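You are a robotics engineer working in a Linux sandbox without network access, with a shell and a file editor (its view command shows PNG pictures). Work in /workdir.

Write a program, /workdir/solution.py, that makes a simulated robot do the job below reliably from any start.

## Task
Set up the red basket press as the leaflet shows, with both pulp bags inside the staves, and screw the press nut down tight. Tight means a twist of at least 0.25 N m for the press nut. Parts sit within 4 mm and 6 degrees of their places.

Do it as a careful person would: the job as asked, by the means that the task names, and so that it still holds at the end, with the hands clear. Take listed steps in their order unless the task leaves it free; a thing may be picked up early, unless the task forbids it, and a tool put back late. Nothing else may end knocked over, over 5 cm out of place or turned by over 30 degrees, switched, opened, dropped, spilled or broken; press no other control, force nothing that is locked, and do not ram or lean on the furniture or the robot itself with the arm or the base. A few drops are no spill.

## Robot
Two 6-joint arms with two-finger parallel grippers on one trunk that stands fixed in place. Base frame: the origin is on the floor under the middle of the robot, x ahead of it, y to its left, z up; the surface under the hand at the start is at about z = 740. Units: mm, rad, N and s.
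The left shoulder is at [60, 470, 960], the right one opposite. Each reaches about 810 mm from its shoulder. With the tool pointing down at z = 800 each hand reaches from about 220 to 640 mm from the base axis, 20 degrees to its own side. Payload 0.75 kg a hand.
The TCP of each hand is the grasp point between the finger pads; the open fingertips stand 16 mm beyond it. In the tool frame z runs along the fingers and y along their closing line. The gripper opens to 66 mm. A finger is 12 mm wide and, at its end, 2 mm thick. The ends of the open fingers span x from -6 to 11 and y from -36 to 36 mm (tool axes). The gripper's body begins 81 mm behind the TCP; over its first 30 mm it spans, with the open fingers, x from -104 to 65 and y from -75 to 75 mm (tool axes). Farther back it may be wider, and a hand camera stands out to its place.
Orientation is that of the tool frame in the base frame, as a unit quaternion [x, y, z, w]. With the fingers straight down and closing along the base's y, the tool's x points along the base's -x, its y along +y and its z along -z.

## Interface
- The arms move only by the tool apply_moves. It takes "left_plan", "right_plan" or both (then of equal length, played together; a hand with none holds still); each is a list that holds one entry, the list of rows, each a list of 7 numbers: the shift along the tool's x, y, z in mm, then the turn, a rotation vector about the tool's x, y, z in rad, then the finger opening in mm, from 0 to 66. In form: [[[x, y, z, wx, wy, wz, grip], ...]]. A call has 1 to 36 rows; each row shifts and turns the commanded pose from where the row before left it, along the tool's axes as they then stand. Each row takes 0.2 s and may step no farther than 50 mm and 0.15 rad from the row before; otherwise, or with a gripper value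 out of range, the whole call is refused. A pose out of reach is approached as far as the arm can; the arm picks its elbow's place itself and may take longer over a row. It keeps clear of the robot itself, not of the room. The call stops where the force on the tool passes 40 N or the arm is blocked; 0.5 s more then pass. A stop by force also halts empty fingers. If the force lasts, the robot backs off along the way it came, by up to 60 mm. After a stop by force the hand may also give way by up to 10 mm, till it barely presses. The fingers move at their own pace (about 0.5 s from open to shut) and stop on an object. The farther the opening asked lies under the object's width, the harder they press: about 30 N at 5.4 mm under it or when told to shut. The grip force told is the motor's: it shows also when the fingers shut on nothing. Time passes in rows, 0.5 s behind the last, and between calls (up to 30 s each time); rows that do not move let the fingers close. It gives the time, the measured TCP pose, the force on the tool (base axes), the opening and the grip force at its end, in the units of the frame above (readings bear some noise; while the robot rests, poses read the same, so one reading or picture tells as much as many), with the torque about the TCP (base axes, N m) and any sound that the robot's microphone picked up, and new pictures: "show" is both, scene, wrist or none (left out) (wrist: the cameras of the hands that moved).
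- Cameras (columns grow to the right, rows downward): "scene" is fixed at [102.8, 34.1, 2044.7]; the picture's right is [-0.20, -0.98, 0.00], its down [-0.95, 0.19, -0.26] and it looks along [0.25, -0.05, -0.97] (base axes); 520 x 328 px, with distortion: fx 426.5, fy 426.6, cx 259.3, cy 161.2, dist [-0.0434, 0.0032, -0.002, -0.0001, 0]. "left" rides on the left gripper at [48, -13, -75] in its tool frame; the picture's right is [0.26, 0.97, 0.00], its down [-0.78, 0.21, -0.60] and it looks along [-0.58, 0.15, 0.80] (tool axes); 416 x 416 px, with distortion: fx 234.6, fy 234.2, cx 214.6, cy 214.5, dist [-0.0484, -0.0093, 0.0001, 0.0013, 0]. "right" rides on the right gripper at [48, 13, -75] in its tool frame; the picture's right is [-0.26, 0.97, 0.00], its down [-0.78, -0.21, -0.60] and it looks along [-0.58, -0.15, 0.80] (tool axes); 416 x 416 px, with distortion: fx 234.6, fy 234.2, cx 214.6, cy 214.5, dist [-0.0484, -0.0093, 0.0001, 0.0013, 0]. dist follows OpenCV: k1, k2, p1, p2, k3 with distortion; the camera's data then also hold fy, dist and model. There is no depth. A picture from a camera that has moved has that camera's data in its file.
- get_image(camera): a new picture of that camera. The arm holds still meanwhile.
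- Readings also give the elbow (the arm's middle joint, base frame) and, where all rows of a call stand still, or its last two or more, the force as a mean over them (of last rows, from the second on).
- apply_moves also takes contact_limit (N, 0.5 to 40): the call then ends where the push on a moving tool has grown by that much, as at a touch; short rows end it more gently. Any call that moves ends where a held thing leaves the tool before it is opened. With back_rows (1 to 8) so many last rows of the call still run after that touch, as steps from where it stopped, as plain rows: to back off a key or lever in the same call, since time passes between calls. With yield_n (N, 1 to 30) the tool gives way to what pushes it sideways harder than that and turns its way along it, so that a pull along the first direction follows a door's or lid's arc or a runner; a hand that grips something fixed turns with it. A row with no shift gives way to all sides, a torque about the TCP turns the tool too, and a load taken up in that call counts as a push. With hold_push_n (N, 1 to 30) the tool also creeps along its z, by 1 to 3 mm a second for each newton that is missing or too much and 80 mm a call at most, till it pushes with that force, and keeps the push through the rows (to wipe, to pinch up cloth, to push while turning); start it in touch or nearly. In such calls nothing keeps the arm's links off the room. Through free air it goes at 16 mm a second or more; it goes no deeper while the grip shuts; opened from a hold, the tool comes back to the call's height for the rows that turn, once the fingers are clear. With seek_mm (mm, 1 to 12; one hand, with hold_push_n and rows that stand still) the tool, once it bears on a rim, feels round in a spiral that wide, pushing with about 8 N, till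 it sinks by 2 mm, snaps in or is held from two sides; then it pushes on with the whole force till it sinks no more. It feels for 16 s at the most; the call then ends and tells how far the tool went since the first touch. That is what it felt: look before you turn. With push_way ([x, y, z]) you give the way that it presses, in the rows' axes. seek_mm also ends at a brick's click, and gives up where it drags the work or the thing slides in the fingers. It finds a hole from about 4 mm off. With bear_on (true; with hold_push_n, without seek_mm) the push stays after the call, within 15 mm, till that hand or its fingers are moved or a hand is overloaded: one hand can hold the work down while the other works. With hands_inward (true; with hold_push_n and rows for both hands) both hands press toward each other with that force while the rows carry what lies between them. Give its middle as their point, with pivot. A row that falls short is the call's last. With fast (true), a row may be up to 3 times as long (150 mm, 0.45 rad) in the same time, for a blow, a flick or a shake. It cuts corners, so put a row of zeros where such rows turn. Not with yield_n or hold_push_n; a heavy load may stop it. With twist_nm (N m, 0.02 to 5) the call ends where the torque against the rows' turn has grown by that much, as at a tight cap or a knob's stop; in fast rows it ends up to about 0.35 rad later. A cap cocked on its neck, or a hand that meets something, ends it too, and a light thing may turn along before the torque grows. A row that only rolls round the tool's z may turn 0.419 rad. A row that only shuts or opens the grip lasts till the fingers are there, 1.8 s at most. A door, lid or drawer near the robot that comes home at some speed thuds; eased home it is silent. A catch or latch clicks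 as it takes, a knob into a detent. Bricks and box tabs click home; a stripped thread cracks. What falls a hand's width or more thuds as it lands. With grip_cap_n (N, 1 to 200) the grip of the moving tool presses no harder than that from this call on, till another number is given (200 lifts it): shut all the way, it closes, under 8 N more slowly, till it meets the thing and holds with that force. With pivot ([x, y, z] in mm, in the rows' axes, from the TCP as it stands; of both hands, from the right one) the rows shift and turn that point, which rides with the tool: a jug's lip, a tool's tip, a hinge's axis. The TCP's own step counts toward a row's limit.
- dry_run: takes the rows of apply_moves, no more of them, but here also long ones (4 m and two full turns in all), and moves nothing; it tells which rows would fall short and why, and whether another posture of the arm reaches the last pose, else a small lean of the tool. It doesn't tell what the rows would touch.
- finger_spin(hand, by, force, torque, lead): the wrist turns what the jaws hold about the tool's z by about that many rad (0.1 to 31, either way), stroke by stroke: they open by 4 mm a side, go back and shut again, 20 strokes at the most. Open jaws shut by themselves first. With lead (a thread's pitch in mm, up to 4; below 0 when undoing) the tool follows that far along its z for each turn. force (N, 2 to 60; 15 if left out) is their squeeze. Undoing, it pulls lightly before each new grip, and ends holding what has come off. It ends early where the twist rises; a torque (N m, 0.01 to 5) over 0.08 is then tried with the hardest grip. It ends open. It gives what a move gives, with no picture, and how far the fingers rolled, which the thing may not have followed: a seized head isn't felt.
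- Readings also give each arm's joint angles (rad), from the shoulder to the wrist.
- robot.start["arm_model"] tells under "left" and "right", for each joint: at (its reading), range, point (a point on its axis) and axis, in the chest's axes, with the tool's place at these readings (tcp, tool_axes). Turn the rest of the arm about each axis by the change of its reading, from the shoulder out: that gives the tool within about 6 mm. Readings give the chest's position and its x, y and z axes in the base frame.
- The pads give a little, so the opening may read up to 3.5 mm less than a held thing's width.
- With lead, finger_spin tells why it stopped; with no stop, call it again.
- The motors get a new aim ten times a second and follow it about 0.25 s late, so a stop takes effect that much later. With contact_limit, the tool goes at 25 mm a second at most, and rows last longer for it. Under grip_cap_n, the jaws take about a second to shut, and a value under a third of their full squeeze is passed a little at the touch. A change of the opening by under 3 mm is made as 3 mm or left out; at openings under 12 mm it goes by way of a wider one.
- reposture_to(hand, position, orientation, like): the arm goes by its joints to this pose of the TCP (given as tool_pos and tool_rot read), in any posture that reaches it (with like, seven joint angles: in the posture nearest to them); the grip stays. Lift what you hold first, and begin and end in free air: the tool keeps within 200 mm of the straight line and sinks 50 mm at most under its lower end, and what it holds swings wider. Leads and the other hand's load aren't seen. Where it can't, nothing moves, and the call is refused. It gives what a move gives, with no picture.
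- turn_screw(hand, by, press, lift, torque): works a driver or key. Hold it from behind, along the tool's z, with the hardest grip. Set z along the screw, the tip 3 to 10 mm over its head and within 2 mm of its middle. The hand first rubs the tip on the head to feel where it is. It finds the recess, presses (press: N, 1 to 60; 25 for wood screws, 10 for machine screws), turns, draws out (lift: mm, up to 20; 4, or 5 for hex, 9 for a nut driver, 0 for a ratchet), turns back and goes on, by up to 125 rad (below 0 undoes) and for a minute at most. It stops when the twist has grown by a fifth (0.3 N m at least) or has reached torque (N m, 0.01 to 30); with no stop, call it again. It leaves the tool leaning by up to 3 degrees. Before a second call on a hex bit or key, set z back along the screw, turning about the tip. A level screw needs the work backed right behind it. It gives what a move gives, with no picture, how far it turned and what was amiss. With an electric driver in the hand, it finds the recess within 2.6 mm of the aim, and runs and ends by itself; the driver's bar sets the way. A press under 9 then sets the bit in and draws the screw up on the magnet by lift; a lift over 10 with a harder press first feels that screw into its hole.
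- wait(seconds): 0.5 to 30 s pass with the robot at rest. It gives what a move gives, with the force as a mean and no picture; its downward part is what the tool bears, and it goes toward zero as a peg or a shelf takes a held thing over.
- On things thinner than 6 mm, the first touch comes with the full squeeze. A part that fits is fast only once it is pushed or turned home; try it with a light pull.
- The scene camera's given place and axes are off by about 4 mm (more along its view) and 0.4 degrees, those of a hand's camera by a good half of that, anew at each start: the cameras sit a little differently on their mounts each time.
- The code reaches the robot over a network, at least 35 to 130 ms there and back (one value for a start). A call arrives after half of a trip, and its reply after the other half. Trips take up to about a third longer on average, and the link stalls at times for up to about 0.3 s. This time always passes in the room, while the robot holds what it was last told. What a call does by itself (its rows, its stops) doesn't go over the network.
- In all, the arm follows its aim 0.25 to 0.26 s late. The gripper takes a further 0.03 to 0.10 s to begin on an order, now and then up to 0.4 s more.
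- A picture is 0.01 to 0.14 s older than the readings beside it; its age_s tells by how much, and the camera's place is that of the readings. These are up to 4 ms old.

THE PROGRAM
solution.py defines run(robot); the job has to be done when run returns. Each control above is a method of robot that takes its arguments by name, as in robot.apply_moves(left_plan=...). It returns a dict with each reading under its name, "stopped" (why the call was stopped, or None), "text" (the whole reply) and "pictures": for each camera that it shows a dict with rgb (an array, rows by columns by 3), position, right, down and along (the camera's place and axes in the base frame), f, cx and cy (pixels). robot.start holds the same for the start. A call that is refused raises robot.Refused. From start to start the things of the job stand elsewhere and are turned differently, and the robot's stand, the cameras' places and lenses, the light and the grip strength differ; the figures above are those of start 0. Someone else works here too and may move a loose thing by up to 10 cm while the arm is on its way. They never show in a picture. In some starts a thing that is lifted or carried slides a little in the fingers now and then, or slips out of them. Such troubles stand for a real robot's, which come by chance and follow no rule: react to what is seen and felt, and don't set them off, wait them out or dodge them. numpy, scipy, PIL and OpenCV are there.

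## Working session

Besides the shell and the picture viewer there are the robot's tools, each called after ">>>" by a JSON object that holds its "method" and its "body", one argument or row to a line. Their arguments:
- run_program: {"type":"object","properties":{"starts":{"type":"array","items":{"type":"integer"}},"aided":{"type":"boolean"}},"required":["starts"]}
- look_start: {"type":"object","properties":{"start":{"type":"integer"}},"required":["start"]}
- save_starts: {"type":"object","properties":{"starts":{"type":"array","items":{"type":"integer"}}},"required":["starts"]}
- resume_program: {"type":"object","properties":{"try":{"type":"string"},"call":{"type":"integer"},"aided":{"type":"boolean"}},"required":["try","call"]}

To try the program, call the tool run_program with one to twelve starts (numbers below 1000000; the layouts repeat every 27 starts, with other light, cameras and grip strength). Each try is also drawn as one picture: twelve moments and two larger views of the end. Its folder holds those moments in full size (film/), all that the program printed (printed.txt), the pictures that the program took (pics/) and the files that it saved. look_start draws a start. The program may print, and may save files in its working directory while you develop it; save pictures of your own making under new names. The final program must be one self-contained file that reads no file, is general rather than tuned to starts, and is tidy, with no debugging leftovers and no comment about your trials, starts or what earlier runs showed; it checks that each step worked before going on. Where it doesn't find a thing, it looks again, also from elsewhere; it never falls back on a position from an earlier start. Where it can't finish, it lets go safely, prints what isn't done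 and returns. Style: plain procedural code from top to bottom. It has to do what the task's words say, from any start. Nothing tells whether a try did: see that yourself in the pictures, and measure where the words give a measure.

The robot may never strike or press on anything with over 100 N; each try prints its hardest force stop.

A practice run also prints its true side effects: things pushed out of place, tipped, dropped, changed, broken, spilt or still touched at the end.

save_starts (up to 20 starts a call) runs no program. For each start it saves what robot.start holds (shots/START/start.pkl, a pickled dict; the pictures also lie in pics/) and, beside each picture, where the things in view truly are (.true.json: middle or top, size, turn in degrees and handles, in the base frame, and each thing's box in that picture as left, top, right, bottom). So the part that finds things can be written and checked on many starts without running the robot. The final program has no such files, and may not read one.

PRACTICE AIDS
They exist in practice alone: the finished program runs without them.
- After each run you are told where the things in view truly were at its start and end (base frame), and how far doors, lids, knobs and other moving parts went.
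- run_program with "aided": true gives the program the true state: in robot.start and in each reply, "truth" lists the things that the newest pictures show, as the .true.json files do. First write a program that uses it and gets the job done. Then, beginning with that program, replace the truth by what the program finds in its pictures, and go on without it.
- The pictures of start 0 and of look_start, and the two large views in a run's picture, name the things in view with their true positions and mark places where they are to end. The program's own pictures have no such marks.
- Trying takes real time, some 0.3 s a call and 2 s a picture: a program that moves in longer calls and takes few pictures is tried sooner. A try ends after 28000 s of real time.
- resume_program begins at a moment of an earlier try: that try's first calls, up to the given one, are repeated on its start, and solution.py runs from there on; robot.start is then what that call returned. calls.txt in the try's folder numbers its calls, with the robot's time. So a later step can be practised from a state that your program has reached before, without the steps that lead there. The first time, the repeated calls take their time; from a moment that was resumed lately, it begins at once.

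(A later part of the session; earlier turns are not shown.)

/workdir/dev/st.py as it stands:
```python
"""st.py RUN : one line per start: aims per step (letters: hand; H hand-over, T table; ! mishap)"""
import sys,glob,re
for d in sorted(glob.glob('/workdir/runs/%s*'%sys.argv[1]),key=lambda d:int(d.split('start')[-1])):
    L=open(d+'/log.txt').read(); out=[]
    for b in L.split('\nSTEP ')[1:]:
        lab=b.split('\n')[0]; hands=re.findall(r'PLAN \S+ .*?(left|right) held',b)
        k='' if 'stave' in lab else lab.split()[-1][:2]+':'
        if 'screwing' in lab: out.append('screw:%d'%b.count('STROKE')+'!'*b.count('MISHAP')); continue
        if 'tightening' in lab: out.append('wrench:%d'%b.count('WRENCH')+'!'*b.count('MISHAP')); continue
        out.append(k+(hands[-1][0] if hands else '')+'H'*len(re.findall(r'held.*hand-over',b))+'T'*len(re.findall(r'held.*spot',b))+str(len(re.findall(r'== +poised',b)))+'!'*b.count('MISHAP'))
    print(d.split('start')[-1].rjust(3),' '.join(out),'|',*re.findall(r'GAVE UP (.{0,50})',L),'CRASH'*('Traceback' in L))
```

>>> {"method": "run_program", "body": {
  "starts": [108,111,112,113,114,115,116,118,120,122,124,134]
}}

```text
start 108: the program ran to its end; ended at 2264 s after 1002 calls; force stops 0; side effects: none; picture: runs/045_start108/film.png
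truly, at the start (base frame, mm): oak stave middle [411.0, 277.0, 803.0], turned -94.0 degrees; oak stave middle [407.0, 227.0, 803.0], turned -94.0 degrees; oak stave middle [404.0, 177.0, 803.0], turned -94.0 degrees; oak stave middle [477.0, 272.0, 803.0], turned -94.0 degrees; oak stave middle [473.0, 222.0, 803.0], turned -94.0 degrees; oak stave middle [470.0, 172.0, 803.0], turned -94.0 degrees; oak stave middle [543.0, 267.0, 803.0], turned -94.0 degrees; oak stave middle [539.0, 217.0, 803.0], turned -94.0 degrees; oak stave middle [535.0, 168.0, 803.0], turned -94.0 degrees; oak stave middle [608.0, 263.0, 803.0], turned -94.0 degrees; oak stave middle [605.0, 213.0, 803.0], turned -94.0 degrees; oak stave middle [601.0, 163.0, 803.0], turned -94.0 degrees; pulp bag middle [466.0, 80.0, 775.0], turned -166.0 degrees; pulp bag middle [310.0, -55.0, 775.0], turned -52.0 degrees; iron hoop middle [559.0, -224.0, 751.0], turned 7.0 degrees; pressing plate middle [393.0, -203.0, 765.0], turned 99.0 degrees
truly, at the end (base frame, mm): oak stave middle [498.0, -2.0, 825.0], turned -31.0 degrees; oak stave middle [442.0, -99.0, 825.0], turned -30.0 degrees; oak stave middle [470.0, 6.0, 825.0], turned 0.0 degrees; oak stave middle [470.0, -106.0, 825.0], turned -180.0 degrees; oak stave middle [421.0, -78.0, 825.0], turned -60.0 degrees; oak stave middle [442.0, -1.0, 825.0], turned -150.0 degrees; oak stave middle [414.0, -50.0, 825.0], turned -90.0 degrees; oak stave middle [526.0, -50.0, 825.0], turned -91.0 degrees; oak stave middle [518.0, -23.0, 825.0], turned -60.0 degrees; pulp bag middle [445.0, -52.0, 805.0], turned 90.0 degrees; pulp bag middle [497.0, -49.0, 805.0], turned -91.0 degrees; iron hoop middle [468.0, -49.0, 872.0], turned 54.0 degrees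; pressing plate middle [471.0, -50.0, 865.0], turned 34.0 degrees; pressing block middle [470.0, -50.0, 902.0], turned 90.0 degrees; thrust washer middle [470.0, -50.0, 917.0], turned -173.0 degrees; press nut middle [470.0, -50.0, 931.0], turned 178.0 degrees
The press is set up and its nut is tight.

start 111: the program ran to its end; ended at 1811 s after 818 calls; force stops 0; side effects: none; picture: runs/045_start111/film.png
truly, at the start (base frame, mm): oak stave middle [452.0, 268.0, 803.0], turned -67.0 degrees; oak stave middle [471.0, 222.0, 803.0], turned -67.0 degrees; oak stave middle [491.0, 176.0, 803.0], turned -67.0 degrees; oak stave middle [513.0, 293.0, 803.0], turned -67.0 degrees; oak stave middle [532.0, 247.0, 803.0], turned -67.0 degrees; oak stave middle [552.0, 201.0, 803.0], turned -67.0 degrees; oak stave middle [574.0, 319.0, 803.0], turned -67.0 degrees; oak stave middle [593.0, 273.0, 803.0], turned -67.0 degrees; oak stave middle [612.0, 227.0, 803.0], turned -67.0 degrees; oak stave middle [635.0, 344.0, 803.0], turned -67.0 degrees; oak stave middle [654.0, 298.0, 803.0], turned -67.0 degrees; oak stave middle [673.0, 252.0, 803.0], turned -67.0 degrees; pulp bag middle [323.0, 114.0, 775.0], turned 168.0 degrees; pulp bag middle [334.0, -86.0, 775.0], turned -55.0 degrees; iron hoop middle [503.0, -185.0, 751.0], turned 76.0 degrees; pressing plate middle [342.0, -211.0, 765.0], turned -98.0 degrees
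truly, at the end (base frame, mm): oak stave middle [519.0, 28.0, 825.0], turned -60.0 degrees; oak stave middle [470.0, 56.0, 825.0], turned 0.0 degrees; oak stave middle [526.0, 0.0, 825.0], turned -90.0 degrees; oak stave middle [414.0, 0.0, 825.0], turned -90.0 degrees; oak stave middle [498.0, 49.0, 825.0], turned -30.0 degrees; oak stave middle [470.0, -56.0, 825.0], turned -180.0 degrees; oak stave middle [422.0, -28.0, 825.0], turned -60.0 degrees; oak stave middle [422.0, 28.0, 825.0], turned -120.0 degrees; oak stave middle [498.0, -49.0, 825.0], turned -150.0 degrees; oak stave middle [442.0, 49.0, 825.0], turned 30.0 degrees; oak stave middle [518.0, -28.0, 825.0], turned -120.0 degrees; iron hoop middle [469.0, 0.0, 872.0], turned 64.0 degrees; pressing plate middle [471.0, 1.0, 865.0], turned -158.0 degrees; pressing block middle [471.0, 0.0, 902.0], turned 90.0 degrees; thrust washer middle [470.0, 0.0, 917.0], turned -84.0 degrees; press nut middle [470.0, 0.0, 931.0], turned 99.0 degrees
The press is set up and its nut is tight.

start 112: the program ran to its end; ended at 2482 s after 1085 calls; force stops 0; side effects: none; picture: runs/045_start112/film.png
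truly, at the start (base frame, mm): oak stave middle [340.0, 201.0, 803.0], turned -70.0 degrees; oak stave middle [356.0, 154.0, 803.0], turned -70.0 degrees; oak stave middle [373.0, 107.0, 803.0], turned -70.0 degrees; oak stave middle [402.0, 223.0, 803.0], turned -70.0 degrees; oak stave middle [419.0, 176.0, 803.0], turned -70.0 degrees; oak stave middle [436.0, 129.0, 803.0], turned -70.0 degrees; oak stave middle [464.0, 245.0, 803.0], turned -70.0 degrees; oak stave middle [481.0, 198.0, 803.0], turned -70.0 degrees; oak stave middle [498.0, 151.0, 803.0], turned -70.0 degrees; oak stave middle [526.0, 268.0, 803.0], turned -70.0 degrees; oak stave middle [543.0, 221.0, 803.0], turned -70.0 degrees; oak stave middle [560.0, 174.0, 803.0], turned -70.0 degrees; pulp bag middle [370.0, 8.0, 775.0], turned -135.0 degrees; pulp bag middle [323.0, -108.0, 775.0], turned 99.0 degrees; iron hoop middle [554.0, -260.0, 751.0], turned 143.0 degrees; pressing plate middle [346.0, -269.0, 765.0], turned 177.0 degrees
truly, at the end (base frame, mm): oak stave middle [470.0, 6.0, 825.0], turned 0.0 degrees; oak stave middle [442.0, -98.0, 825.0], turned -30.0 degrees; oak stave middle [470.0, -106.0, 825.0], turned 180.0 degrees; oak stave middle [518.0, -22.0, 825.0], turned 120.0 degrees; oak stave middle [422.0, -22.0, 825.0], turned -120.0 degrees; oak stave middle [421.0, -78.0, 825.0], turned -60.0 degrees; oak stave middle [442.0, -1.0, 825.0], turned -150.0 degrees; oak stave middle [414.0, -50.0, 825.0], turned -90.0 degrees; oak stave middle [526.0, -50.0, 825.0], turned -89.0 degrees; oak stave middle [498.0, -2.0, 825.0], turned -31.0 degrees; pulp bag middle [444.0, -50.0, 805.0], turned 90.0 degrees; pulp bag middle [497.0, -48.0, 805.0], turned -90.0 degrees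; iron hoop middle [469.0, -50.0, 872.0], turned -94.0 degrees; pressing plate middle [471.0, -50.0, 865.0], turned 114.0 degrees; pressing block middle [471.0, -49.0, 902.0], turned 89.0 degrees; thrust washer middle [470.0, -49.0, 917.0], turned 174.0 degrees
The press is set up and its nut is tight.

start 113: the program ran to its end; ended at 2071 s after 895 calls; force stops 0; side effects: none; picture: runs/045_start113/film.png
truly, at the start (base frame, mm): oak stave middle [317.0, 274.0, 803.0], turned -94.0 degrees; oak stave middle [313.0, 224.0, 803.0], turned -94.0 degrees; oak stave middle [309.0, 174.0, 803.0], turned -94.0 degrees; oak stave middle [383.0, 269.0, 803.0], turned -94.0 degrees; oak stave middle [379.0, 219.0, 803.0], turned -94.0 degrees; oak stave middle [375.0, 169.0, 803.0], turned -94.0 degrees; oak stave middle [448.0, 263.0, 803.0], turned -94.0 degrees; oak stave middle [445.0, 214.0, 803.0], turned -94.0 degrees; oak stave middle [441.0, 164.0, 803.0], turned -94.0 degrees; oak stave middle [514.0, 258.0, 803.0], turned -94.0 degrees; oak stave middle [510.0, 208.0, 803.0], turned -94.0 degrees; oak stave middle [506.0, 159.0, 803.0], turned -94.0 degrees; pulp bag middle [312.0, 26.0, 775.0], turned 98.0 degrees; pulp bag middle [294.0, -113.0, 775.0], turned 108.0 degrees; iron hoop middle [507.0, -240.0, 751.0], turned -9.0 degrees; pressing plate middle [338.0, -245.0, 765.0], turned -82.0 degrees
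truly, at the end (base frame, mm): oak stave middle [526.0, -50.0, 825.0], turned -90.0 degrees; oak stave middle [470.0, 6.0, 825.0], turned -180.0 degrees; oak stave middle [414.0, -50.0, 825.0], turned -90.0 degrees; oak stave middle [518.0, -78.0, 825.0], turned -120.0 degrees; oak stave middle [442.0, -1.0, 825.0], turned -150.0 degrees; oak stave middle [421.0, -22.0, 825.0], turned -120.0 degrees; oak stave middle [519.0, -22.0, 825.0], turned -61.0 degrees; oak stave middle [498.0, -98.0, 825.0], turned -150.0 degrees; oak stave middle [422.0, -78.0, 825.0], turned -59.0 degrees; oak stave middle [470.0, -106.0, 825.0], turned -180.0 degrees; oak stave middle [442.0, -98.0, 825.0], turned 150.0 degrees; pulp bag middle [445.0, -49.0, 805.0], turned 90.0 degrees; pulp bag middle [496.0, -50.0, 805.0], turned -89.0 degrees; iron hoop middle [470.0, -51.0, 872.0], turned -146.0 degrees; pressing plate middle [469.0, -50.0, 865.0], turned -157.0 degrees; pressing block middle [470.0, -49.0, 902.0], turned -88.0 degrees
The press is set up and its nut is tight.

start 114: the program ran to its end; ended at 1681 s after 692 calls; force stops 0; side effects: none; picture: runs/045_start114/film.png
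truly, at the start (base frame, mm): oak stave middle [411.0, 274.0, 803.0], turned -95.0 degrees; oak stave middle [406.0, 225.0, 803.0], turned -95.0 degrees; oak stave middle [402.0, 175.0, 803.0], turned -95.0 degrees; oak stave middle [476.0, 269.0, 803.0], turned -95.0 degrees; oak stave middle [472.0, 219.0, 803.0], turned -95.0 degrees; oak stave middle [468.0, 169.0, 803.0], turned -95.0 degrees; oak stave middle [542.0, 263.0, 803.0], turned -95.0 degrees; oak stave middle [538.0, 213.0, 803.0], turned -95.0 degrees; oak stave middle [533.0, 163.0, 803.0], turned -95.0 degrees; oak stave middle [608.0, 257.0, 803.0], turned -95.0 degrees; oak stave middle [604.0, 207.0, 803.0], turned -95.0 degrees; oak stave middle [599.0, 158.0, 803.0], turned -95.0 degrees; pulp bag middle [337.0, 232.0, 775.0], turned 92.0 degrees; pulp bag middle [380.0, -17.0, 775.0], turned -116.0 degrees; iron hoop middle [556.0, -260.0, 751.0], turned -170.0 degrees; pressing plate middle [356.0, -205.0, 765.0], turned -158.0 degrees
truly, at the end (base frame, mm): oak stave middle [520.0, 6.0, 825.0], turned 0.0 degrees; oak stave middle [548.0, -98.0, 825.0], turned -150.0 degrees; oak stave middle [576.0, -50.0, 825.0], turned -90.0 degrees; oak stave middle [520.0, -106.0, 825.0], turned 179.0 degrees; oak stave middle [471.0, -78.0, 825.0], turned -60.0 degrees; oak stave middle [492.0, -1.0, 825.0], turned -150.0 degrees; oak stave middle [492.0, -98.0, 825.0], turned -30.0 degrees; oak stave middle [464.0, -50.0, 825.0], turned -90.0 degrees; oak stave middle [568.0, -77.0, 825.0], turned -120.0 degrees; oak stave middle [568.0, -22.0, 825.0], turned -60.0 degrees; oak stave middle [548.0, -1.0, 825.0], turned -30.0 degrees; pulp bag middle [493.0, -52.0, 805.0], turned 90.0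 degrees; pulp bag middle [545.0, -47.0, 805.0], turned -89.0 degrees; iron hoop middle [518.0, -48.0, 872.0], turned -38.0 degrees; pressing plate middle [521.0, -50.0, 865.0], turned 143.0 degrees; pressing block middle [521.0, -50.0, 902.0], turned -89.0 degrees
Not done: the nut and all that follows, because the nut was not found.

start 115: the program ran to its end; ended at 2823 s after 1277 calls; force stops 0; side effects: none; picture: runs/045_start115/film.png
truly, at the start (base frame, mm): oak stave middle [349.0, 288.0, 803.0], turned -100.0 degrees; oak stave middle [341.0, 239.0, 803.0], turned -100.0 degrees; oak stave middle [332.0, 190.0, 803.0], turned -100.0 degrees; oak stave middle [414.0, 277.0, 803.0], turned -100.0 degrees; oak stave middle [406.0, 227.0, 803.0], turned -100.0 degrees; oak stave middle [397.0, 178.0, 803.0], turned -100.0 degrees; oak stave middle [479.0, 265.0, 803.0], turned -100.0 degrees; oak stave middle [470.0, 216.0, 803.0], turned -100.0 degrees; oak stave middle [462.0, 167.0, 803.0], turned -100.0 degrees; oak stave middle [544.0, 253.0, 803.0], turned -100.0 degrees; oak stave middle [535.0, 204.0, 803.0], turned -100.0 degrees; oak stave middle [526.0, 155.0, 803.0], turned -100.0 degrees; pulp bag middle [323.0, -9.0, 775.0], turned 60.0 degrees; pulp bag middle [338.0, -121.0, 775.0], turned -54.0 degrees; iron hoop middle [495.0, -279.0, 751.0], turned 178.0 degrees; pressing plate middle [301.0, -250.0, 765.0], turned -169.0 degrees
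truly, at the end (base frame, mm): oak stave middle [526.0, -50.0, 825.0], turned -90.0 degrees; oak stave middle [470.0, 6.0, 825.0], turned 180.0 degrees; oak stave middle [470.0, -106.0, 825.0], turned -180.0 degrees; oak stave middle [518.0, -22.0, 825.0], turned -60.0 degrees; oak stave middle [519.0, -78.0, 825.0], turned -119.0 degrees; oak stave middle [442.0, -98.0, 825.0], turned 150.0 degrees; oak stave middle [498.0, -2.0, 825.0], turned 149.0 degrees; oak stave middle [421.0, -22.0, 825.0], turned -120.0 degrees; oak stave middle [422.0, -78.0, 825.0], turned -60.0 degrees; oak stave middle [442.0, -2.0, 825.0], turned -150.0 degrees; oak stave middle [498.0, -98.0, 825.0], turned -150.0 degrees; oak stave middle [414.0, -50.0, 825.0], turned -90.0 degrees; pulp bag middle [444.0, -51.0, 805.0], turned 91.0 degrees; pulp bag middle [495.0, -51.0, 805.0], turned -89.0 degrees; iron hoop middle [468.0, -51.0, 872.0], turned 12.0 degrees; pressing plate middle [471.0, -50.0, 865.0], turned 83.0 degrees
Not done: screwing the nut down tight and all that follows, because the nut does not go down its thread and get tight.

start 116: the program ran to its end; ended at 1751 s after 773 calls; force stops 0; side effects: none; picture: runs/045_start116/film.png
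truly, at the start (base frame, mm): oak stave middle [425.0, 323.0, 803.0], turned -86.0 degrees; oak stave middle [429.0, 273.0, 803.0], turned -86.0 degrees; oak stave middle [432.0, 223.0, 803.0], turned -86.0 degrees; oak stave middle [491.0, 327.0, 803.0], turned -86.0 degrees; oak stave middle [494.0, 277.0, 803.0], turned -86.0 degrees; oak stave middle [498.0, 227.0, 803.0], turned -86.0 degrees; oak stave middle [557.0, 332.0, 803.0], turned -86.0 degrees; oak stave middle [560.0, 282.0, 803.0], turned -86.0 degrees; oak stave middle [564.0, 232.0, 803.0], turned -86.0 degrees; oak stave middle [623.0, 336.0, 803.0], turned -86.0 degrees; oak stave middle [626.0, 286.0, 803.0], turned -86.0 degrees; oak stave middle [630.0, 236.0, 803.0], turned -86.0 degrees; pulp bag middle [348.0, 133.0, 775.0], turned -27.0 degrees; pulp bag middle [269.0, -3.0, 775.0], turned 74.0 degrees; iron hoop middle [430.0, -205.0, 751.0], turned 8.0 degrees; pressing plate middle [280.0, -213.0, 765.0], turned -6.0 degrees
truly, at the end (base frame, mm): oak stave middle [422.0, 28.0, 825.0], turned 60.0 degrees; oak stave middle [422.0, -28.0, 825.0], turned 119.0 degrees; oak stave middle [414.0, 0.0, 825.0], turned 90.0 degrees; oak stave middle [442.0, -48.0, 825.0], turned -30.0 degrees; oak stave middle [525.0, 0.0, 825.0], turned -90.0 degrees; oak stave middle [498.0, -48.0, 825.0], turned -149.0 degrees; oak stave middle [442.0, 49.0, 825.0], turned 30.0 degrees; oak stave middle [518.0, -27.0, 825.0], turned -119.0 degrees; iron hoop middle [467.0, 0.0, 872.0], turned -37.0 degrees; pressing plate middle [469.0, 0.0, 865.0], turned -81.0 degrees; pressing block middle [470.0, -1.0, 902.0], turned -90.0 degrees; thrust washer middle [470.0, 1.0, 917.0], turned -88.0 degrees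; press nut middle [470.0, 0.0, 931.0], turned -169.0 degrees; pusher block middle [310.0, 625.0, 755.0], turned -90.0 degrees; wing nut middle [395.0, 615.0, 751.0], turned -90.0 degrees; washer rest middle [428.0, -379.0, 751.0], turned -88.0 degrees
The press is set up and its nut is tight.

start 118: the program ran to its end; ended at 374 s after 143 calls; force stops 1, the hardest at 40 N; side effects: none; picture: runs/045_start118/film.png
truly, at the start (base frame, mm): oak stave middle [356.0, 292.0, 803.0], turned -113.0 degrees; oak stave middle [336.0, 246.0, 803.0], turned -113.0 degrees; oak stave middle [317.0, 200.0, 803.0], turned -113.0 degrees; oak stave middle [417.0, 267.0, 803.0], turned -113.0 degrees; oak stave middle [397.0, 221.0, 803.0], turned -113.0 degrees; oak stave middle [378.0, 175.0, 803.0], turned -113.0 degrees; oak stave middle [477.0, 241.0, 803.0], turned -113.0 degrees; oak stave middle [458.0, 195.0, 803.0], turned -113.0 degrees; oak stave middle [438.0, 149.0, 803.0], turned -113.0 degrees; oak stave middle [538.0, 215.0, 803.0], turned -113.0 degrees; oak stave middle [519.0, 169.0, 803.0], turned -113.0 degrees; oak stave middle [499.0, 123.0, 803.0], turned -113.0 degrees; pulp bag middle [275.0, 16.0, 775.0], turned 74.0 degrees; pulp bag middle [338.0, -85.0, 775.0], turned 7.0 degrees; iron hoop middle [528.0, -288.0, 751.0], turned -90.0 degrees; pressing plate middle [359.0, -197.0, 765.0], turned -98.0 degrees
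truly, at the end (base frame, mm): oak stave middle [356.0, 292.0, 803.0], turned -113.0 degrees; oak stave middle [336.0, 246.0, 803.0], turned -113.0 degrees; oak stave middle [317.0, 200.0, 803.0], turned -113.0 degrees; oak stave middle [417.0, 267.0, 803.0], turned -113.0 degrees; oak stave middle [397.0, 221.0, 803.0], turned -113.0 degrees; oak stave middle [378.0, 175.0, 803.0], turned -113.0 degrees; oak stave middle [477.0, 241.0, 803.0], turned -113.0 degrees; oak stave middle [458.0, 195.0, 803.0], turned -113.0 degrees; oak stave middle [438.0, 149.0, 803.0], turned -113.0 degrees; oak stave middle [538.0, 215.0, 803.0], turned -113.0 degrees; oak stave middle [519.0, 169.0, 803.0], turned -113.0 degrees; oak stave middle [499.0, 123.0, 803.0], turned -113.0 degrees; pulp bag middle [612.0, -63.0, 759.0], turned -49.0 degrees; pulp bag middle [502.0, -54.0, 811.0], turned -103.0 degrees; iron hoop middle [528.0, -288.0, 751.0], turned -90.0 degrees; pressing plate middle [359.0, -197.0, 765.0], turned -98.0 degrees
Not done: the far pulp bag and all that follows, because the bag 0 was not found.

start 120: the program ran to its end; ended at 2015 s after 856 calls; force stops 0; side effects: none; picture: runs/045_start120/film.png
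truly, at the start (base frame, mm): oak stave middle [300.0, 181.0, 803.0], turned -88.0 degrees; oak stave middle [301.0, 131.0, 803.0], turned -88.0 degrees; oak stave middle [303.0, 81.0, 803.0], turned -88.0 degrees; oak stave middle [365.0, 184.0, 803.0], turned -88.0 degrees; oak stave middle [367.0, 134.0, 803.0], turned -88.0 degrees; oak stave middle [369.0, 84.0, 803.0], turned -88.0 degrees; oak stave middle [431.0, 186.0, 803.0], turned -88.0 degrees; oak stave middle [433.0, 136.0, 803.0], turned -88.0 degrees; oak stave middle [435.0, 86.0, 803.0], turned -88.0 degrees; oak stave middle [497.0, 189.0, 803.0], turned -88.0 degrees; oak stave middle [499.0, 139.0, 803.0], turned -88.0 degrees; oak stave middle [501.0, 89.0, 803.0], turned -88.0 degrees; pulp bag middle [301.0, -59.0, 775.0], turned 23.0 degrees; pulp bag middle [360.0, -192.0, 775.0], turned 16.0 degrees; iron hoop middle [521.0, -265.0, 751.0], turned 43.0 degrees; pressing plate middle [342.0, -298.0, 765.0], turned 10.0 degrees
truly, at the end (base frame, mm): oak stave middle [519.0, -72.0, 825.0], turned -60.0 degrees; oak stave middle [498.0, -148.0, 825.0], turned -150.0 degrees; oak stave middle [422.0, -128.0, 825.0], turned -60.0 degrees; oak stave middle [470.0, -44.0, 825.0], turned 0.0 degrees; oak stave middle [442.0, -51.0, 825.0], turned -150.0 degrees; oak stave middle [442.0, -149.0, 825.0], turned -30.0 degrees; oak stave middle [526.0, -100.0, 825.0], turned -90.0 degrees; oak stave middle [421.0, -72.0, 825.0], turned -120.0 degrees; oak stave middle [470.0, -156.0, 825.0], turned 180.0 degrees; oak stave middle [519.0, -128.0, 825.0], turned -120.0 degrees; oak stave middle [414.0, -100.0, 825.0], turned -90.0 degrees; oak stave middle [498.0, -51.0, 825.0], turned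 -30.0 degrees; pulp bag middle [444.0, -99.0, 805.0], turned 90.0 degrees; pulp bag middle [496.0, -98.0, 805.0], turned -89.0 degrees; iron hoop middle [470.0, -101.0, 872.0], turned -152.0 degrees; pressing plate middle [470.0, -99.0, 865.0], turned -81.0 degrees
The press is set up and its nut is tight.

start 122: the program ran to its end; ended at 2062 s after 831 calls; force stops 0; side effects: none; picture: runs/045_start122/film.png
truly, at the start (base frame, mm): oak stave middle [352.0, 110.0, 803.0], turned -81.0 degrees; oak stave middle [360.0, 60.0, 803.0], turned -81.0 degrees; oak stave middle [369.0, 11.0, 803.0], turned -81.0 degrees; oak stave middle [418.0, 120.0, 803.0], turned -81.0 degrees; oak stave middle [426.0, 71.0, 803.0], turned -81.0 degrees; oak stave middle [434.0, 22.0, 803.0], turned -81.0 degrees; oak stave middle [483.0, 131.0, 803.0], turned -81.0 degrees; oak stave middle [491.0, 82.0, 803.0], turned -81.0 degrees; oak stave middle [499.0, 32.0, 803.0], turned -81.0 degrees; oak stave middle [548.0, 142.0, 803.0], turned -81.0 degrees; oak stave middle [556.0, 93.0, 803.0], turned -81.0 degrees; oak stave middle [564.0, 43.0, 803.0], turned -81.0 degrees; pulp bag middle [288.0, 136.0, 775.0], turned -99.0 degrees; pulp bag middle [310.0, -162.0, 775.0], turned 58.0 degrees; iron hoop middle [531.0, -321.0, 751.0], turned -158.0 degrees; pressing plate middle [336.0, -376.0, 765.0], turned -141.0 degrees
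truly, at the end (base frame, mm): oak stave middle [414.0, -150.0, 825.0], turned -90.0 degrees; oak stave middle [422.0, -178.0, 825.0], turned -60.0 degrees; oak stave middle [442.0, -199.0, 825.0], turned 150.0 degrees; oak stave middle [442.0, -101.0, 825.0], turned -150.0 degrees; oak stave middle [422.0, -122.0, 825.0], turned -120.0 degrees; oak stave middle [526.0, -150.0, 825.0], turned -90.0 degrees; oak stave middle [518.0, -178.0, 825.0], turned -120.0 degrees; oak stave middle [470.0, -206.0, 825.0], turned 180.0 degrees; oak stave middle [470.0, -94.0, 825.0], turned -180.0 degrees; oak stave middle [518.0, -122.0, 825.0], turned 120.0 degrees; oak stave middle [498.0, -199.0, 825.0], turned -150.0 degrees; pulp bag middle [497.0, -151.0, 805.0], turned -89.0 degrees; pulp bag middle [443.0, -149.0, 805.0], turned 89.0 degrees; iron hoop middle [469.0, -151.0, 872.0], turned 9.0 degrees; pressing plate middle [470.0, -150.0, 865.0], turned 113.0 degrees; pressing block middle [470.0, -151.0, 902.0], turned 90.0 degrees
The press is set up and its nut is tight.

start 124: the program ran to its end; ended at 2631 s after 1193 calls; force stops 1, the hardest at 40 N; side effects: none; picture: runs/045_start124/film.png
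truly, at the start (base frame, mm): oak stave middle [353.0, 160.0, 803.0], turned -93.0 degrees; oak stave middle [351.0, 110.0, 803.0], turned -93.0 degrees; oak stave middle [349.0, 60.0, 803.0], turned -93.0 degrees; oak stave middle [419.0, 156.0, 803.0], turned -93.0 degrees; oak stave middle [417.0, 107.0, 803.0], turned -93.0 degrees; oak stave middle [415.0, 57.0, 803.0], turned -93.0 degrees; oak stave middle [485.0, 153.0, 803.0], turned -93.0 degrees; oak stave middle [483.0, 103.0, 803.0], turned -93.0 degrees; oak stave middle [481.0, 54.0, 803.0], turned -93.0 degrees; oak stave middle [551.0, 150.0, 803.0], turned -93.0 degrees; oak stave middle [549.0, 100.0, 803.0], turned -93.0 degrees; oak stave middle [546.0, 50.0, 803.0], turned -93.0 degrees; pulp bag middle [429.0, -58.0, 775.0], turned -104.0 degrees; pulp bag middle [363.0, -209.0, 775.0], turned -179.0 degrees; iron hoop middle [575.0, -306.0, 751.0], turned -105.0 degrees; pressing plate middle [384.0, -358.0, 765.0], turned 134.0 degrees
truly, at the end (base frame, mm): oak stave middle [568.0, -178.0, 825.0], turned -120.0 degrees; oak stave middle [492.0, -198.0, 825.0], turned 151.0 degrees; oak stave middle [471.0, -122.0, 825.0], turned -120.0 degrees; oak stave middle [548.0, -198.0, 825.0], turned -150.0 degrees; oak stave middle [471.0, -178.0, 825.0], turned 120.0 degrees; oak stave middle [464.0, -150.0, 825.0], turned -91.0 degrees; oak stave middle [520.0, -206.0, 825.0], turned 180.0 degrees; oak stave middle [492.0, -101.0, 825.0], turned -150.0 degrees; oak stave middle [548.0, -102.0, 825.0], turned 150.0 degrees; oak stave middle [520.0, -94.0, 825.0], turned 180.0 degrees; oak stave middle [567.0, -123.0, 825.0], turned -60.0 degrees; oak stave middle [575.0, -150.0, 825.0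], turned -90.0 degrees; pulp bag middle [495.0, -149.0, 805.0], turned 90.0 degrees; pulp bag middle [545.0, -147.0, 805.0], turned -89.0 degrees; iron hoop middle [517.0, -150.0, 872.0], turned -103.0 degrees; pressing plate middle [521.0, -150.0, 865.0], turned 38.0 degrees
The press is set up and its nut is tight.

start 134: the program ran to its end; ended at 2337 s after 996 calls; force stops 0; side effects: none; picture: runs/045_start134/film.png
truly, at the start (base frame, mm): oak stave middle [428.0, 195.0, 803.0], turned -111.0 degrees; oak stave middle [410.0, 149.0, 803.0], turned -111.0 degrees; oak stave middle [392.0, 102.0, 803.0], turned -111.0 degrees; oak stave middle [490.0, 172.0, 803.0], turned -111.0 degrees; oak stave middle [472.0, 125.0, 803.0], turned -111.0 degrees; oak stave middle [454.0, 78.0, 803.0], turned -111.0 degrees; oak stave middle [551.0, 148.0, 803.0], turned -111.0 degrees; oak stave middle [533.0, 101.0, 803.0], turned -111.0 degrees; oak stave middle [516.0, 55.0, 803.0], turned -111.0 degrees; oak stave middle [613.0, 124.0, 803.0], turned -111.0 degrees; oak stave middle [595.0, 78.0, 803.0], turned -111.0 degrees; oak stave middle [577.0, 31.0, 803.0], turned -111.0 degrees; pulp bag middle [347.0, -89.0, 775.0], turned -10.0 degrees; pulp bag middle [361.0, -188.0, 775.0], turned -133.0 degrees; iron hoop middle [574.0, -385.0, 751.0], turned 94.0 degrees; pressing plate middle [380.0, -349.0, 765.0], turned 59.0 degrees
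truly, at the end (base frame, mm): oak stave middle [569.0, -122.0, 825.0], turned 120.0 degrees; oak stave middle [548.0, -198.0, 825.0], turned -150.0 degrees; oak stave middle [471.0, -122.0, 825.0], turned -120.0 degrees; oak stave middle [569.0, -178.0, 825.0], turned -121.0 degrees; oak stave middle [492.0, -101.0, 825.0], turned -150.0 degrees; oak stave middle [464.0, -150.0, 825.0], turned -89.0 degrees; oak stave middle [471.0, -178.0, 825.0], turned -60.0 degrees; oak stave middle [520.0, -94.0, 825.0], turned -180.0 degrees; oak stave middle [576.0, -150.0, 825.0], turned -90.0 degrees; oak stave middle [492.0, -198.0, 825.0], turned -30.0 degrees; oak stave middle [520.0, -206.0, 825.0], turned -180.0 degrees; oak stave middle [548.0, -101.0, 825.0], turned 150.0 degrees; pulp bag middle [546.0, -149.0, 805.0], turned -90.0 degrees; pulp bag middle [494.0, -149.0, 805.0], turned 89.0 degrees; iron hoop middle [520.0, -149.0, 872.0], turned -161.0 degrees; pressing plate middle [520.0, -149.0, 865.0], turned -46.0 degrees
The press is set up and its nut is tight.
```

```bash
cd /workdir && python dev/st.py 045 && for d in runs/045_*; do echo $d; grep -h "MISHAP" $d/log.txt | cut -c1-150; done
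```

```text
108 ba:r1! ba:l1 l1 rH1 l1 l1 l1 rH1 rH1 rH1 rH1 l1 l1 l2 ho:r1 pl:r1 bl:r2! wa:r1 nu:r1 screw:37!! | 
111 ba:r1 ba:l1 l1 rH1 l1 l2 rH1 l1 l1 l1 l1 l1 l1 l1 ho:r1 pl:r1 bl:r1 wa:r1 nu:r1 screw:27 | 
112 ba:r1 ba:l1 l1 rH1 l1 l1 l1 rH1 rH1 rH1 l1 rH1 rH1 rH1 ho:r1 pl:r1 bl:r1! wa:r1 nu:r1 screw:45!!! | 
113 ba:r1 ba:r1 l1 rH1 l1 l1 l1 rH1 rH1 rH1 rH1 r1 l1 rH1 ho:r1 pl:r1 bl:r1 wa:r1 nu:r1 screw:33! | 
114 ba:l1! ba:l1 rH1 rH2 l1 l1 l1 rH3 rH2 rH1! l1!! r1 l1 l1 ho:r1 pl:r1 bl:r1 wa:r1 nu:r0!!! | the nut was not found 
115 ba:r1 ba:l1 l1 l2 l1 l1 rH1 rH1 rH1 rH1 r1 l1 l1 l1 ho:r1 pl:r1 bl:r2! wa:r1 nu:r1 screw:65!!!!!!! | the nut does not go down its thread and get tight 
116 ba:l1 ba:l1 l1 rH1 l1 l1 rH1 l1 l1 l1 l1 l1 l1 l1 ho:r1 pl:r1 bl:r1 wa:r1 nu:r1 screw:25 | 
118 ba:rT1!!!! | the bag 0 was not found 
120 ba:r1 ba:rT1 l2 rH1 rH1 r1 l1 l1 rH1 rH1 rH1 r1 r1 r1 ho:r1 pl:r1 bl:r1 wa:r1 nu:r1 screw:25 | 
122 ba:r1 ba:r1 rH1 l1 r1 r1 rH1 rH1 rH1 rH1 rH1 r1 r1 r1 ho:r1 pl:r1 bl:r1 wa:r1 nu:r1 screw:27 | 
124 ba:r1 ba:rT1 rH1 r1 r1 rH1 r1 rH1 rH1 r1 r1 rH1 r1 r1 ho:r1 pl:r1 bl:r2! wa:r1 nu:r1 screw:56!!!! | 
134 ba:r1 ba:r1 rH1 r1 r1 r1 rH1 rH1! rH1 r1 r1 rH1 rT1 rT1 ho:r1 pl:r1 bl:r1! wa:r1!! nu:r1 screw:36! | 
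runs/045_start108
MISHAP #30 the bag 0 is not where it was
MISHAP #558 the block has moved in the fingers
MISHAP #899 the nut does not go down its thread and get tight
MISHAP #954 the nut does not go down its thread and get tight
runs/045_start111
runs/045_start112
MISHAP #527 the block is not where it was
MISHAP #903 the nut does not go down its thread and get tight
MISHAP #957 the nut does not go down its thread and get tight
MISHAP #1022 the nut does not go down its thread and get tight
runs/045_start113
MISHAP #847 the nut does not go down its thread and get tight
runs/045_start114
MISHAP #28 the left arm has no clear way
MISHAP #369 the stave 4 is not where it was
MISHAP #410 the left arm has no clear way
MISHAP #411 the left arm has no clear way
MISHAP #653 the nut has moved in the fingers
MISHAP #657 the nut is not in the hand as it was
MISHAP #664 the right arm was stopped (stopped in row 3 (right hand): the held thing left the tool; the commanded pose is now the measured one)
runs/045_start115
MISHAP #494 the block is not where it was
MISHAP #885 the nut does not go down its thread and get tight
MISHAP #951 the nut does not go down its thread and get tight
MISHAP #1015 the nut does not go down its thread and get tight
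MISHAP #1081 the nut does not go down its thread and get tight
MISHAP #1147 the nut does not go down its thread and get tight
MISHAP #1211 the nut does not go down its thread and get tight
MISHAP #1273 the nut does not go down its thread and get tight
runs/045_start116
runs/045_start118
MISHAP #58 the bag 1 is not where it was let go
MISHAP #110 the bag 0 is not in the hand as it was
MISHAP #113 the bag 0 is not in the hand as it was
MISHAP #115 the right arm was stopped (stopped in row 3 (right hand): the force on the tool passed its limit at 40 N (the readings are from after the 
runs/045_start120
runs/045_start122
runs/045_start124
MISHAP #545 the block has moved in the fingers
MISHAP #911 the nut does not go down its thread and get tight
MISHAP #976 the nut does not go down its thread and get tight
MISHAP #1051 the nut does not go down its thread and get tight
MISHAP #1116 the nut does not go down its thread and get tight
runs/045_start134
MISHAP #237 the stave 1 is not where it was
MISHAP #535 the block is not where it was
MISHAP #579 the right arm was stopped (stopped in row 8 (right hand): the held thing left the tool; the commanded pose is now the measured one)
MISHAP #587 the washer is not where it was
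MISHAP #921 the nut does not go down its thread and get tight
```

```bash
cd /workdir && for s in 115 124; do echo == $s; grep -h "^NUT\|^STROKE\|^TURNING\|MISHAP" runs/045_start$s/log.txt | sed -n '50,135p' | cut -c1-130 | paste - - - | sed 's/stopped in row//; s/(right hand)//; s/(left hand)//; s/the torque against.*NUT/TQ NUT/' | cut -c1-260; done
```

```text
== 115
TURNING right cost 2.8 tilt 29 w 27 sweep 90 [ 0.66  0.69  0.97  0.43  1.25 -1.2 ]	NUT [  0.26  -0.08 183.5    0.15  -0.09 -36.67]	STROKE -90 False 27.5 [0.06, -0.04, 0.09] 
TURNING right cost 2.9 tilt 29 w 27 sweep 90 [ 0.66  0.69  0.97  0.44  1.26 -1.21]	NUT [   0.26   -0.1   183.      0.06    0.13 -125.74]	STROKE -90 False 27.5 [0.06, 0.05, 0.1] 
TURNING right cost 3.1 tilt 29 w 27 sweep 90 [ 0.66  0.7   0.96  0.44  1.27 -1.22]	NUT [  0.22  -0.06 182.58  -0.05  -0.13 144.86]	STROKE -90 False 27.5 [0.03, -0.06, 0.11] 
TURNING right cost 3.2 tilt 29 w 27 sweep 90 [ 0.66  0.71  0.95  0.44  1.28 -1.24]	NUT [  0.13   0.01 182.13   0.1    0.01  56.01]	STROKE -90 False 27.5 [0.14, 0.05, 0.07] 
TURNING right cost 3.5 tilt 29 w 27 sweep 90 [ 0.66  0.72  0.93  0.44  1.3  -1.25]	NUT [  0.16  -0.06 181.76   0.19  -0.02 -33.23]	STROKE -90 False 27.5 [0.21, 0.06, 0.06] 
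TURNING right cost 3.4 tilt 29 w 27 sweep 90 [ 0.66  0.72  0.93  0.45  1.3  -1.26]	NUT [   0.2    -0.08  181.21    0.17    0.2  -123.34]	STROKE -89 False 27.5 [0.13, 0.02, 0.11] 
TURNING right cost 3.6 tilt 29 w 27 sweep 90 [ 0.66  0.72  0.93  0.45  1.31 -1.27]	NUT [  0.22  -0.07 180.9   -0.06  -0.12 147.51]	STROKE -90 False 27.5 [0.09, -0.04, 0.06] 
TURNING right cost 3.7 tilt 29 w 27 sweep 90 [ 0.66  0.73  0.92  0.45  1.31 -1.27]	NUT [  0.19  -0.09 180.43   0.14  -0.13  58.99]	STROKE -86 False 26.1 [0.11, 0.03, 0.11]  21 : the torque grew by the amount asked; t
NUT [  0.19  -0.02 179.95  -0.18  -0.24   2.13]	TURNING right cost 11.5 tilt 45 w 59 sweep 15 [ 0.58  0.76  1.    0.75  1.3  -1.59]	NUT [  0.24  -0.24 180.11   0.08  -0.08   2.2 ]
STROKE -20 False 56.5 [0.05, -0.04, 0.56] 	TURNING right cost 7.5 tilt 40 w 27 sweep 90 [ 0.59  0.84  0.77  0.65  1.49 -1.55]	NUT [  0.3   -0.01 180.13  -0.07  -0.04  -1.54]
TURNING right cost 6.6 tilt 29 w 59 sweep 90 [ 0.69  0.65  1.1   0.4   1.1  -1.06]	NUT [  0.13  -0.01 180.12   0.16  -0.04  -1.5 ]	STROKE -44 False 38.0 [-0.21, -0.1, -0.46]  11 : the torque grew by the amount asked; t
NUT [  0.13  -0.15 180.2   -0.06  -0.14  -1.39]	TURNING right cost 11.3 tilt 40 w 59 sweep 15 [ 0.61  0.73  1.01  0.66  1.26 -1.49]	NUT [  0.27   0.03 179.95  -0.    -0.16  -1.12]
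STROKE -20 False 56.4 [0.02, 0.1, 0.33] 	TURNING right cost 6.4 tilt 40 w 27 sweep 90 [ 0.59  0.8   0.84  0.65  1.43 -1.53]	NUT [  0.27  -0.07 180.08  -0.06  -0.14  -1.99]
TURNING right cost 6.6 tilt 29 w 59 sweep 90 [ 0.69  0.64  1.11  0.4   1.09 -1.05]	NUT [  0.14  -0.02 180.13   0.08  -0.01  -1.61]	STROKE -44 False 38.2 [-0.35, -0.05, -0.54]  12 : the torque grew by the amount asked; t
NUT [  0.02  -0.14 180.14  -0.04  -0.21  -1.54]	TURNING right cost 11.3 tilt 40 w 59 sweep 15 [ 0.61  0.73  1.02  0.66  1.26 -1.49]	NUT [  0.24  -0.04 179.92   0.01  -0.    -1.1 ]
STROKE -20 False 56.6 [0.1, -0.02, 0.33] 	TURNING right cost 6.2 tilt 40 w 27 sweep 90 [ 0.59  0.8   0.85  0.65  1.42 -1.53]	NUT [  0.24  -0.09 179.96  -0.09  -0.04  -2.06]
MISHAP #885 the nut does not go down its thread and get tight	TURNING right cost 6.5 tilt 29 w 59 sweep 90 [ 0.69  0.64  1.11  0.4   1.09 -1.06]	NUT [  0.03  -0.1  180.15   0.11  -0.04  -1.55]
STROKE -44 False 38.2 [-0.3, -0.02, -0.57]  12 : the torque grew by the amount asked; t	NUT [  0.01  -0.17 180.13  -0.09  -0.22  -0.71]	TURNING right cost 11.3 tilt 40 w 59 sweep 15 [ 0.61  0.74  1.    0.66  1.27 -1.49]
NUT [  0.24   0.02 179.94   0.13  -0.08  -0.54]	STROKE -19 False 56.6 [0.03, 0.03, 0.37] 	TURNING right cost 6.6 tilt 40 w 27 sweep 90 [ 0.59  0.81  0.82  0.65  1.44 -1.54]
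NUT [  0.28  -0.1  180.01   0.05  -0.06  -1.5 ]	TURNING right cost 6.6 tilt 29 w 59 sweep 90 [ 0.68  0.65  1.1   0.4   1.1  -1.06]	NUT [  0.1   -0.06 180.08   0.13  -0.09  -0.96]
STROKE -44 False 38.3 [-0.37, -0.11, -0.5]  12 : the torque grew by the amount asked; t	NUT [ -0.05  -0.15 180.17  -0.03  -0.25  -0.11]	TURNING right cost 11.4 tilt 45 w 59 sweep 15 [ 0.58  0.74  1.04  0.76  1.26 -1.58]
NUT [  0.17   0.   179.98  -0.01  -0.08   0.48]	STROKE -20 False 56.9 [0.05, -0.03, 0.39] 	TURNING right cost 6.8 tilt 40 w 27 sweep 90 [ 0.59  0.82  0.81  0.65  1.46 -1.54]
NUT [  0.21  -0.11 180.07   0.07  -0.03  -1.49]	TURNING right cost 6.5 tilt 29 w 59 sweep 90 [ 0.68  0.65  1.1   0.4   1.1  -1.06]	NUT [  0.1   -0.03 180.12   0.17  -0.04  -1.17]
STROKE -39 False 38.0 [-0.05, -0.09, -0.27]  11 : the torque grew by the amount asked; t	NUT [ -0.02  -0.1  180.18  -0.14  -0.26   4.1 ]	TURNING right cost 11.6 tilt 50 w 59 sweep 15 [ 0.56  0.78  1.    0.85  1.33 -1.67]
NUT [  0.12  -0.1  179.89  -0.2    0.17   4.25]	STROKE -20 False 56.2 [0.03, -0.16, 0.42] 	MISHAP #951 the nut does not go down its thread and get tight
TURNING right cost 6.5 tilt 29 w 59 sweep 90 [ 0.69  0.64  1.11  0.4   1.09 -1.05]	NUT [  0.04  -0.04 180.01   0.2    0.02  -0.98]	STROKE -46 False 38.2 [-0.32, -0.03, -0.6]  12 : the torque grew by the amount asked; t
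NUT [  0.07   0.01 180.14  -0.07  -0.28  -2.34]	TURNING right cost 11.3 tilt 40 w 59 sweep 15 [ 0.61  0.72  1.03  0.65  1.24 -1.48]	NUT [  0.17   0.05 180.05   0.04  -0.02  -2.11]
STROKE -20 False 56.9 [0.04, 0.1, 0.34] 	TURNING right cost 5.9 tilt 40 w 27 sweep 90 [ 0.59  0.79  0.87  0.65  1.41 -1.52]	NUT [  0.23  -0.15 180.01   0.18  -0.13  -2.98]
TURNING right cost 6.5 tilt 29 w 59 sweep 90 [ 0.69  0.64  1.12  0.4   1.07 -1.04]	NUT [  0.04  -0.06 180.11   0.2   -0.02  -2.45]	
== 124
TURNING right cost 4.1 tilt 15 w 59 sweep 90 [ 0.52  0.63  1.06  0.26  1.27 -0.9 ]	NUT [  -0.13   -0.14  183.3     0.35    0.04 -102.48]	STROKE -90 False 57.6 [-0.09, 0.04, 0.01] 
TURNING right cost 4.1 tilt 15 w 59 sweep 90 [ 0.52  0.62  1.06  0.26  1.26 -0.89]	NUT [ -0.1   -0.19 182.85  -0.23  -0.38 167.79]	STROKE -90 False 59.6 [0.38, -0.1, 0.07] 
TURNING right cost 4.1 tilt 15 w 59 sweep 90 [ 0.52  0.62  1.06  0.26  1.26 -0.89]	NUT [  0.01  -0.13 182.35   0.08  -0.21  77.65]	STROKE -90 False 57.2 [0.37, -0.1, 0.08] 
TURNING right cost 4.1 tilt 15 w 59 sweep 90 [ 0.52  0.62  1.06  0.26  1.26 -0.89]	NUT [ -0.07  -0.13 182.11   0.25  -0.18 -12.85]	STROKE -90 False 57.4 [0.32, -0.12, 0.08] 
TURNING right cost 4.2 tilt 15 w 59 sweep 90 [ 0.52  0.62  1.07  0.26  1.26 -0.88]	NUT [  -0.12   -0.14  181.53    0.29    0.07 -103.84]	STROKE -90 False 57.6 [0.26, -0.12, 0.08] 
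TURNING right cost 4.5 tilt 15 w 59 sweep 90 [ 0.53  0.62  1.07  0.26  1.25 -0.86]	NUT [ -0.06  -0.15 181.22  -0.14  -0.26 165.98]	STROKE -90 False 57.2 [0.39, -0.11, 0.1] 
TURNING right cost 4.7 tilt 15 w 59 sweep 90 [ 0.53  0.62  1.07  0.26  1.25 -0.86]	NUT [ -0.06  -0.11 180.77   0.18  -0.23  75.04]	STROKE -89 False 57.6 [0.01, 0.05, 0.11] 
TURNING right cost 4.8 tilt 10 w 27 sweep 90 [ 0.53  0.79  0.73  0.24  1.6  -1.58]	NUT [ -0.09  -0.19 180.01   0.28   0.02 -15.12]	STROKE -17 False 27.4 [0.08, 0.02, -0.15]  5 : the torque grew by the amount asked; th
NUT [ -0.02  -0.16 180.16   0.14  -0.12 -29.94]	TURNING right cost 10.5 tilt 15 w 59 sweep 15 [ 0.52  0.63  1.06  0.26  1.26 -0.9 ]	NUT [ -0.12  -0.15 180.35   0.26  -0.16 -29.97]
STROKE -18 False 39.4 [-0.04, -0.02, 0.49] 	TURNING right cost 0.6 tilt 15 w 27 sweep 90 [ 0.51  0.64  1.    0.29  1.33 -1.06]	NUT [ -0.1   -0.14 180.11   0.25  -0.16 -38.13]
STROKE -3 False 27.5 [0.01, -0.11, -0.18]  3 : the torque grew by the amount asked; th	NUT [ -0.01  -0.06 180.04   0.22   0.03 -39.51]	TURNING right cost 10.8 tilt 20 w 59 sweep 15 [ 0.51  0.55  1.2   0.3   1.1  -0.77]
NUT [ -0.05  -0.12 180.23   0.26  -0.05 -39.39]	STROKE -20 True 20.2 [0.26, 0.03, 0.29] 	NUT [ -0.05  -0.07 180.09   0.22   0.14 -40.29]
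TURNING right cost 10.9 tilt 20 w 59 sweep 15 [ 0.51  0.55  1.21  0.3   1.09 -0.76]	NUT [ -0.06  -0.05 180.19   0.26  -0.03 -39.75]	STROKE -19 False 54.4 [0.23, 0.14, 0.45] 
TURNING right cost 0.4 tilt 15 w 27 sweep 90 [ 0.52  0.61  1.06  0.26  1.27 -0.86]	NUT [ -0.09  -0.13 180.2    0.3   -0.07 -40.94]	TURNING right cost 1.3 tilt 15 w 27 sweep 90 [ 0.51  0.67  0.96  0.3   1.38 -1.18]
NUT [ -0.05  -0.04 180.08   0.25   0.01 -40.19]	STROKE -2 False 27.5 [0.05, -0.14, -0.27]  3 : the torque grew by the amount asked; th	NUT [ -0.04  -0.17 180.15   0.25   0.03 -41.51]
TURNING right cost 10.9 tilt 20 w 59 sweep 15 [ 0.52  0.55  1.21  0.29  1.08 -0.73]	NUT [  0.01  -0.05 180.21   0.14  -0.16 -41.54]	STROKE -3 False 39.6 [0.0, -0.02, -0.03]  3 : the held thing left the tool; the comma
MISHAP #911 the nut does not go down its thread and get tight	TURNING right cost 1.2 tilt 15 w 27 sweep 90 [ 0.51  0.66  0.97  0.3   1.37 -1.16]	NUT [ -0.07  -0.06 180.13   0.3    0.09 -41.67]
STROKE -2 False 27.5 [0.0, -0.04, -0.1]  3 : the torque grew by the amount asked; th	NUT [ -0.04  -0.17 180.24   0.28  -0.13 -41.87]	TURNING right cost 10.9 tilt 15 w 59 sweep 15 [ 0.54  0.6   1.11  0.22  1.2  -0.67]
NUT [ -0.07  -0.14 180.31   0.31  -0.04 -41.72]	STROKE -18 False 55.3 [0.28, 0.07, 1.05] 	TURNING right cost 0.4 tilt 15 w 27 sweep 90 [ 0.52  0.61  1.06  0.26  1.27 -0.85]
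NUT [ -0.04  -0.09 180.31   0.22  -0.13 -43.33]	TURNING right cost 1.1 tilt 15 w 27 sweep 90 [ 0.51  0.66  0.97  0.3   1.37 -1.14]	NUT [ -0.06  -0.13 180.21   0.27   0.07 -43.  ]
STROKE -2 False 27.5 [-0.03, -0.15, -0.24]  3 : the torque grew by the amount asked; th	NUT [ -0.    -0.02 180.11   0.22   0.06 -43.72]	TURNING right cost 11.1 tilt 10 w 59 sweep 15 [ 0.56  0.66  1.    0.16  1.32 -0.59]
NUT [ -0.04  -0.09 180.46   0.17  -0.08 -43.89]	STROKE -10 False 40.0 [0.11, 0.11, 0.16]  7 : the held thing left the tool; the comma	TURNING right cost 0.3 tilt 15 w 27 sweep 90 [ 0.52  0.63  1.03  0.27  1.3  -0.94]
NUT [ -0.01  -0.13 180.29   0.26   0.04 -44.17]	TURNING right cost 1.0 tilt 15 w 27 sweep 90 [ 0.51  0.66  0.98  0.3   1.36 -1.12]	NUT [ -0.02  -0.06 180.24   0.26   0.03 -44.01]
STROKE -3 False 27.5 [-0.03, -0.19, -0.1]  3 : the torque grew by the amount asked; th	NUT [ -0.08  -0.11 180.28   0.22  -0.01 -44.15]	TURNING right cost 11.0 tilt 15 w 59 sweep 15 [ 0.54  0.6   1.12  0.21  1.19 -0.63]
NUT [ -0.04  -0.06 180.28   0.21  -0.09 -44.09]	STROKE -18 False 56.5 [0.05, 0.04, 0.61] 	MISHAP #976 the nut does not go down its thread and get tight
TURNING right cost 1.0 tilt 15 w 27 sweep 90 [ 0.51  0.66  0.98  0.29  1.36 -1.1 ]	NUT [ -0.07  -0.06 180.21   0.28   0.02 -44.71]	STROKE -2 False 27.5 [-0.05, -0.11, -0.15]  3 : the torque grew by the amount asked; th
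NUT [ -0.05  -0.14 180.26   0.23  -0.07 -44.71]	TURNING right cost 11.0 tilt 15 w 59 sweep 15 [ 0.54  0.59  1.12  0.21  1.19 -0.61]	NUT [ -0.08  -0.09 180.32   0.24  -0.05 -44.7 ]
STROKE -2 False 39.6 [0.01, 0.04, 0.12]  3 : the held thing left the tool; the comma	TURNING right cost 0.8 tilt 15 w 27 sweep 90 [ 0.51  0.65  0.99  0.29  1.35 -1.08]	NUT [ -0.07  -0.12 180.23   0.24  -0.06 -45.03]
STROKE -3 False 27.5 [-0.02, -0.19, -0.04]  3 : the torque grew by the amount asked; th	NUT [ -0.1   -0.1  180.35   0.27  -0.06 -45.03]	
```

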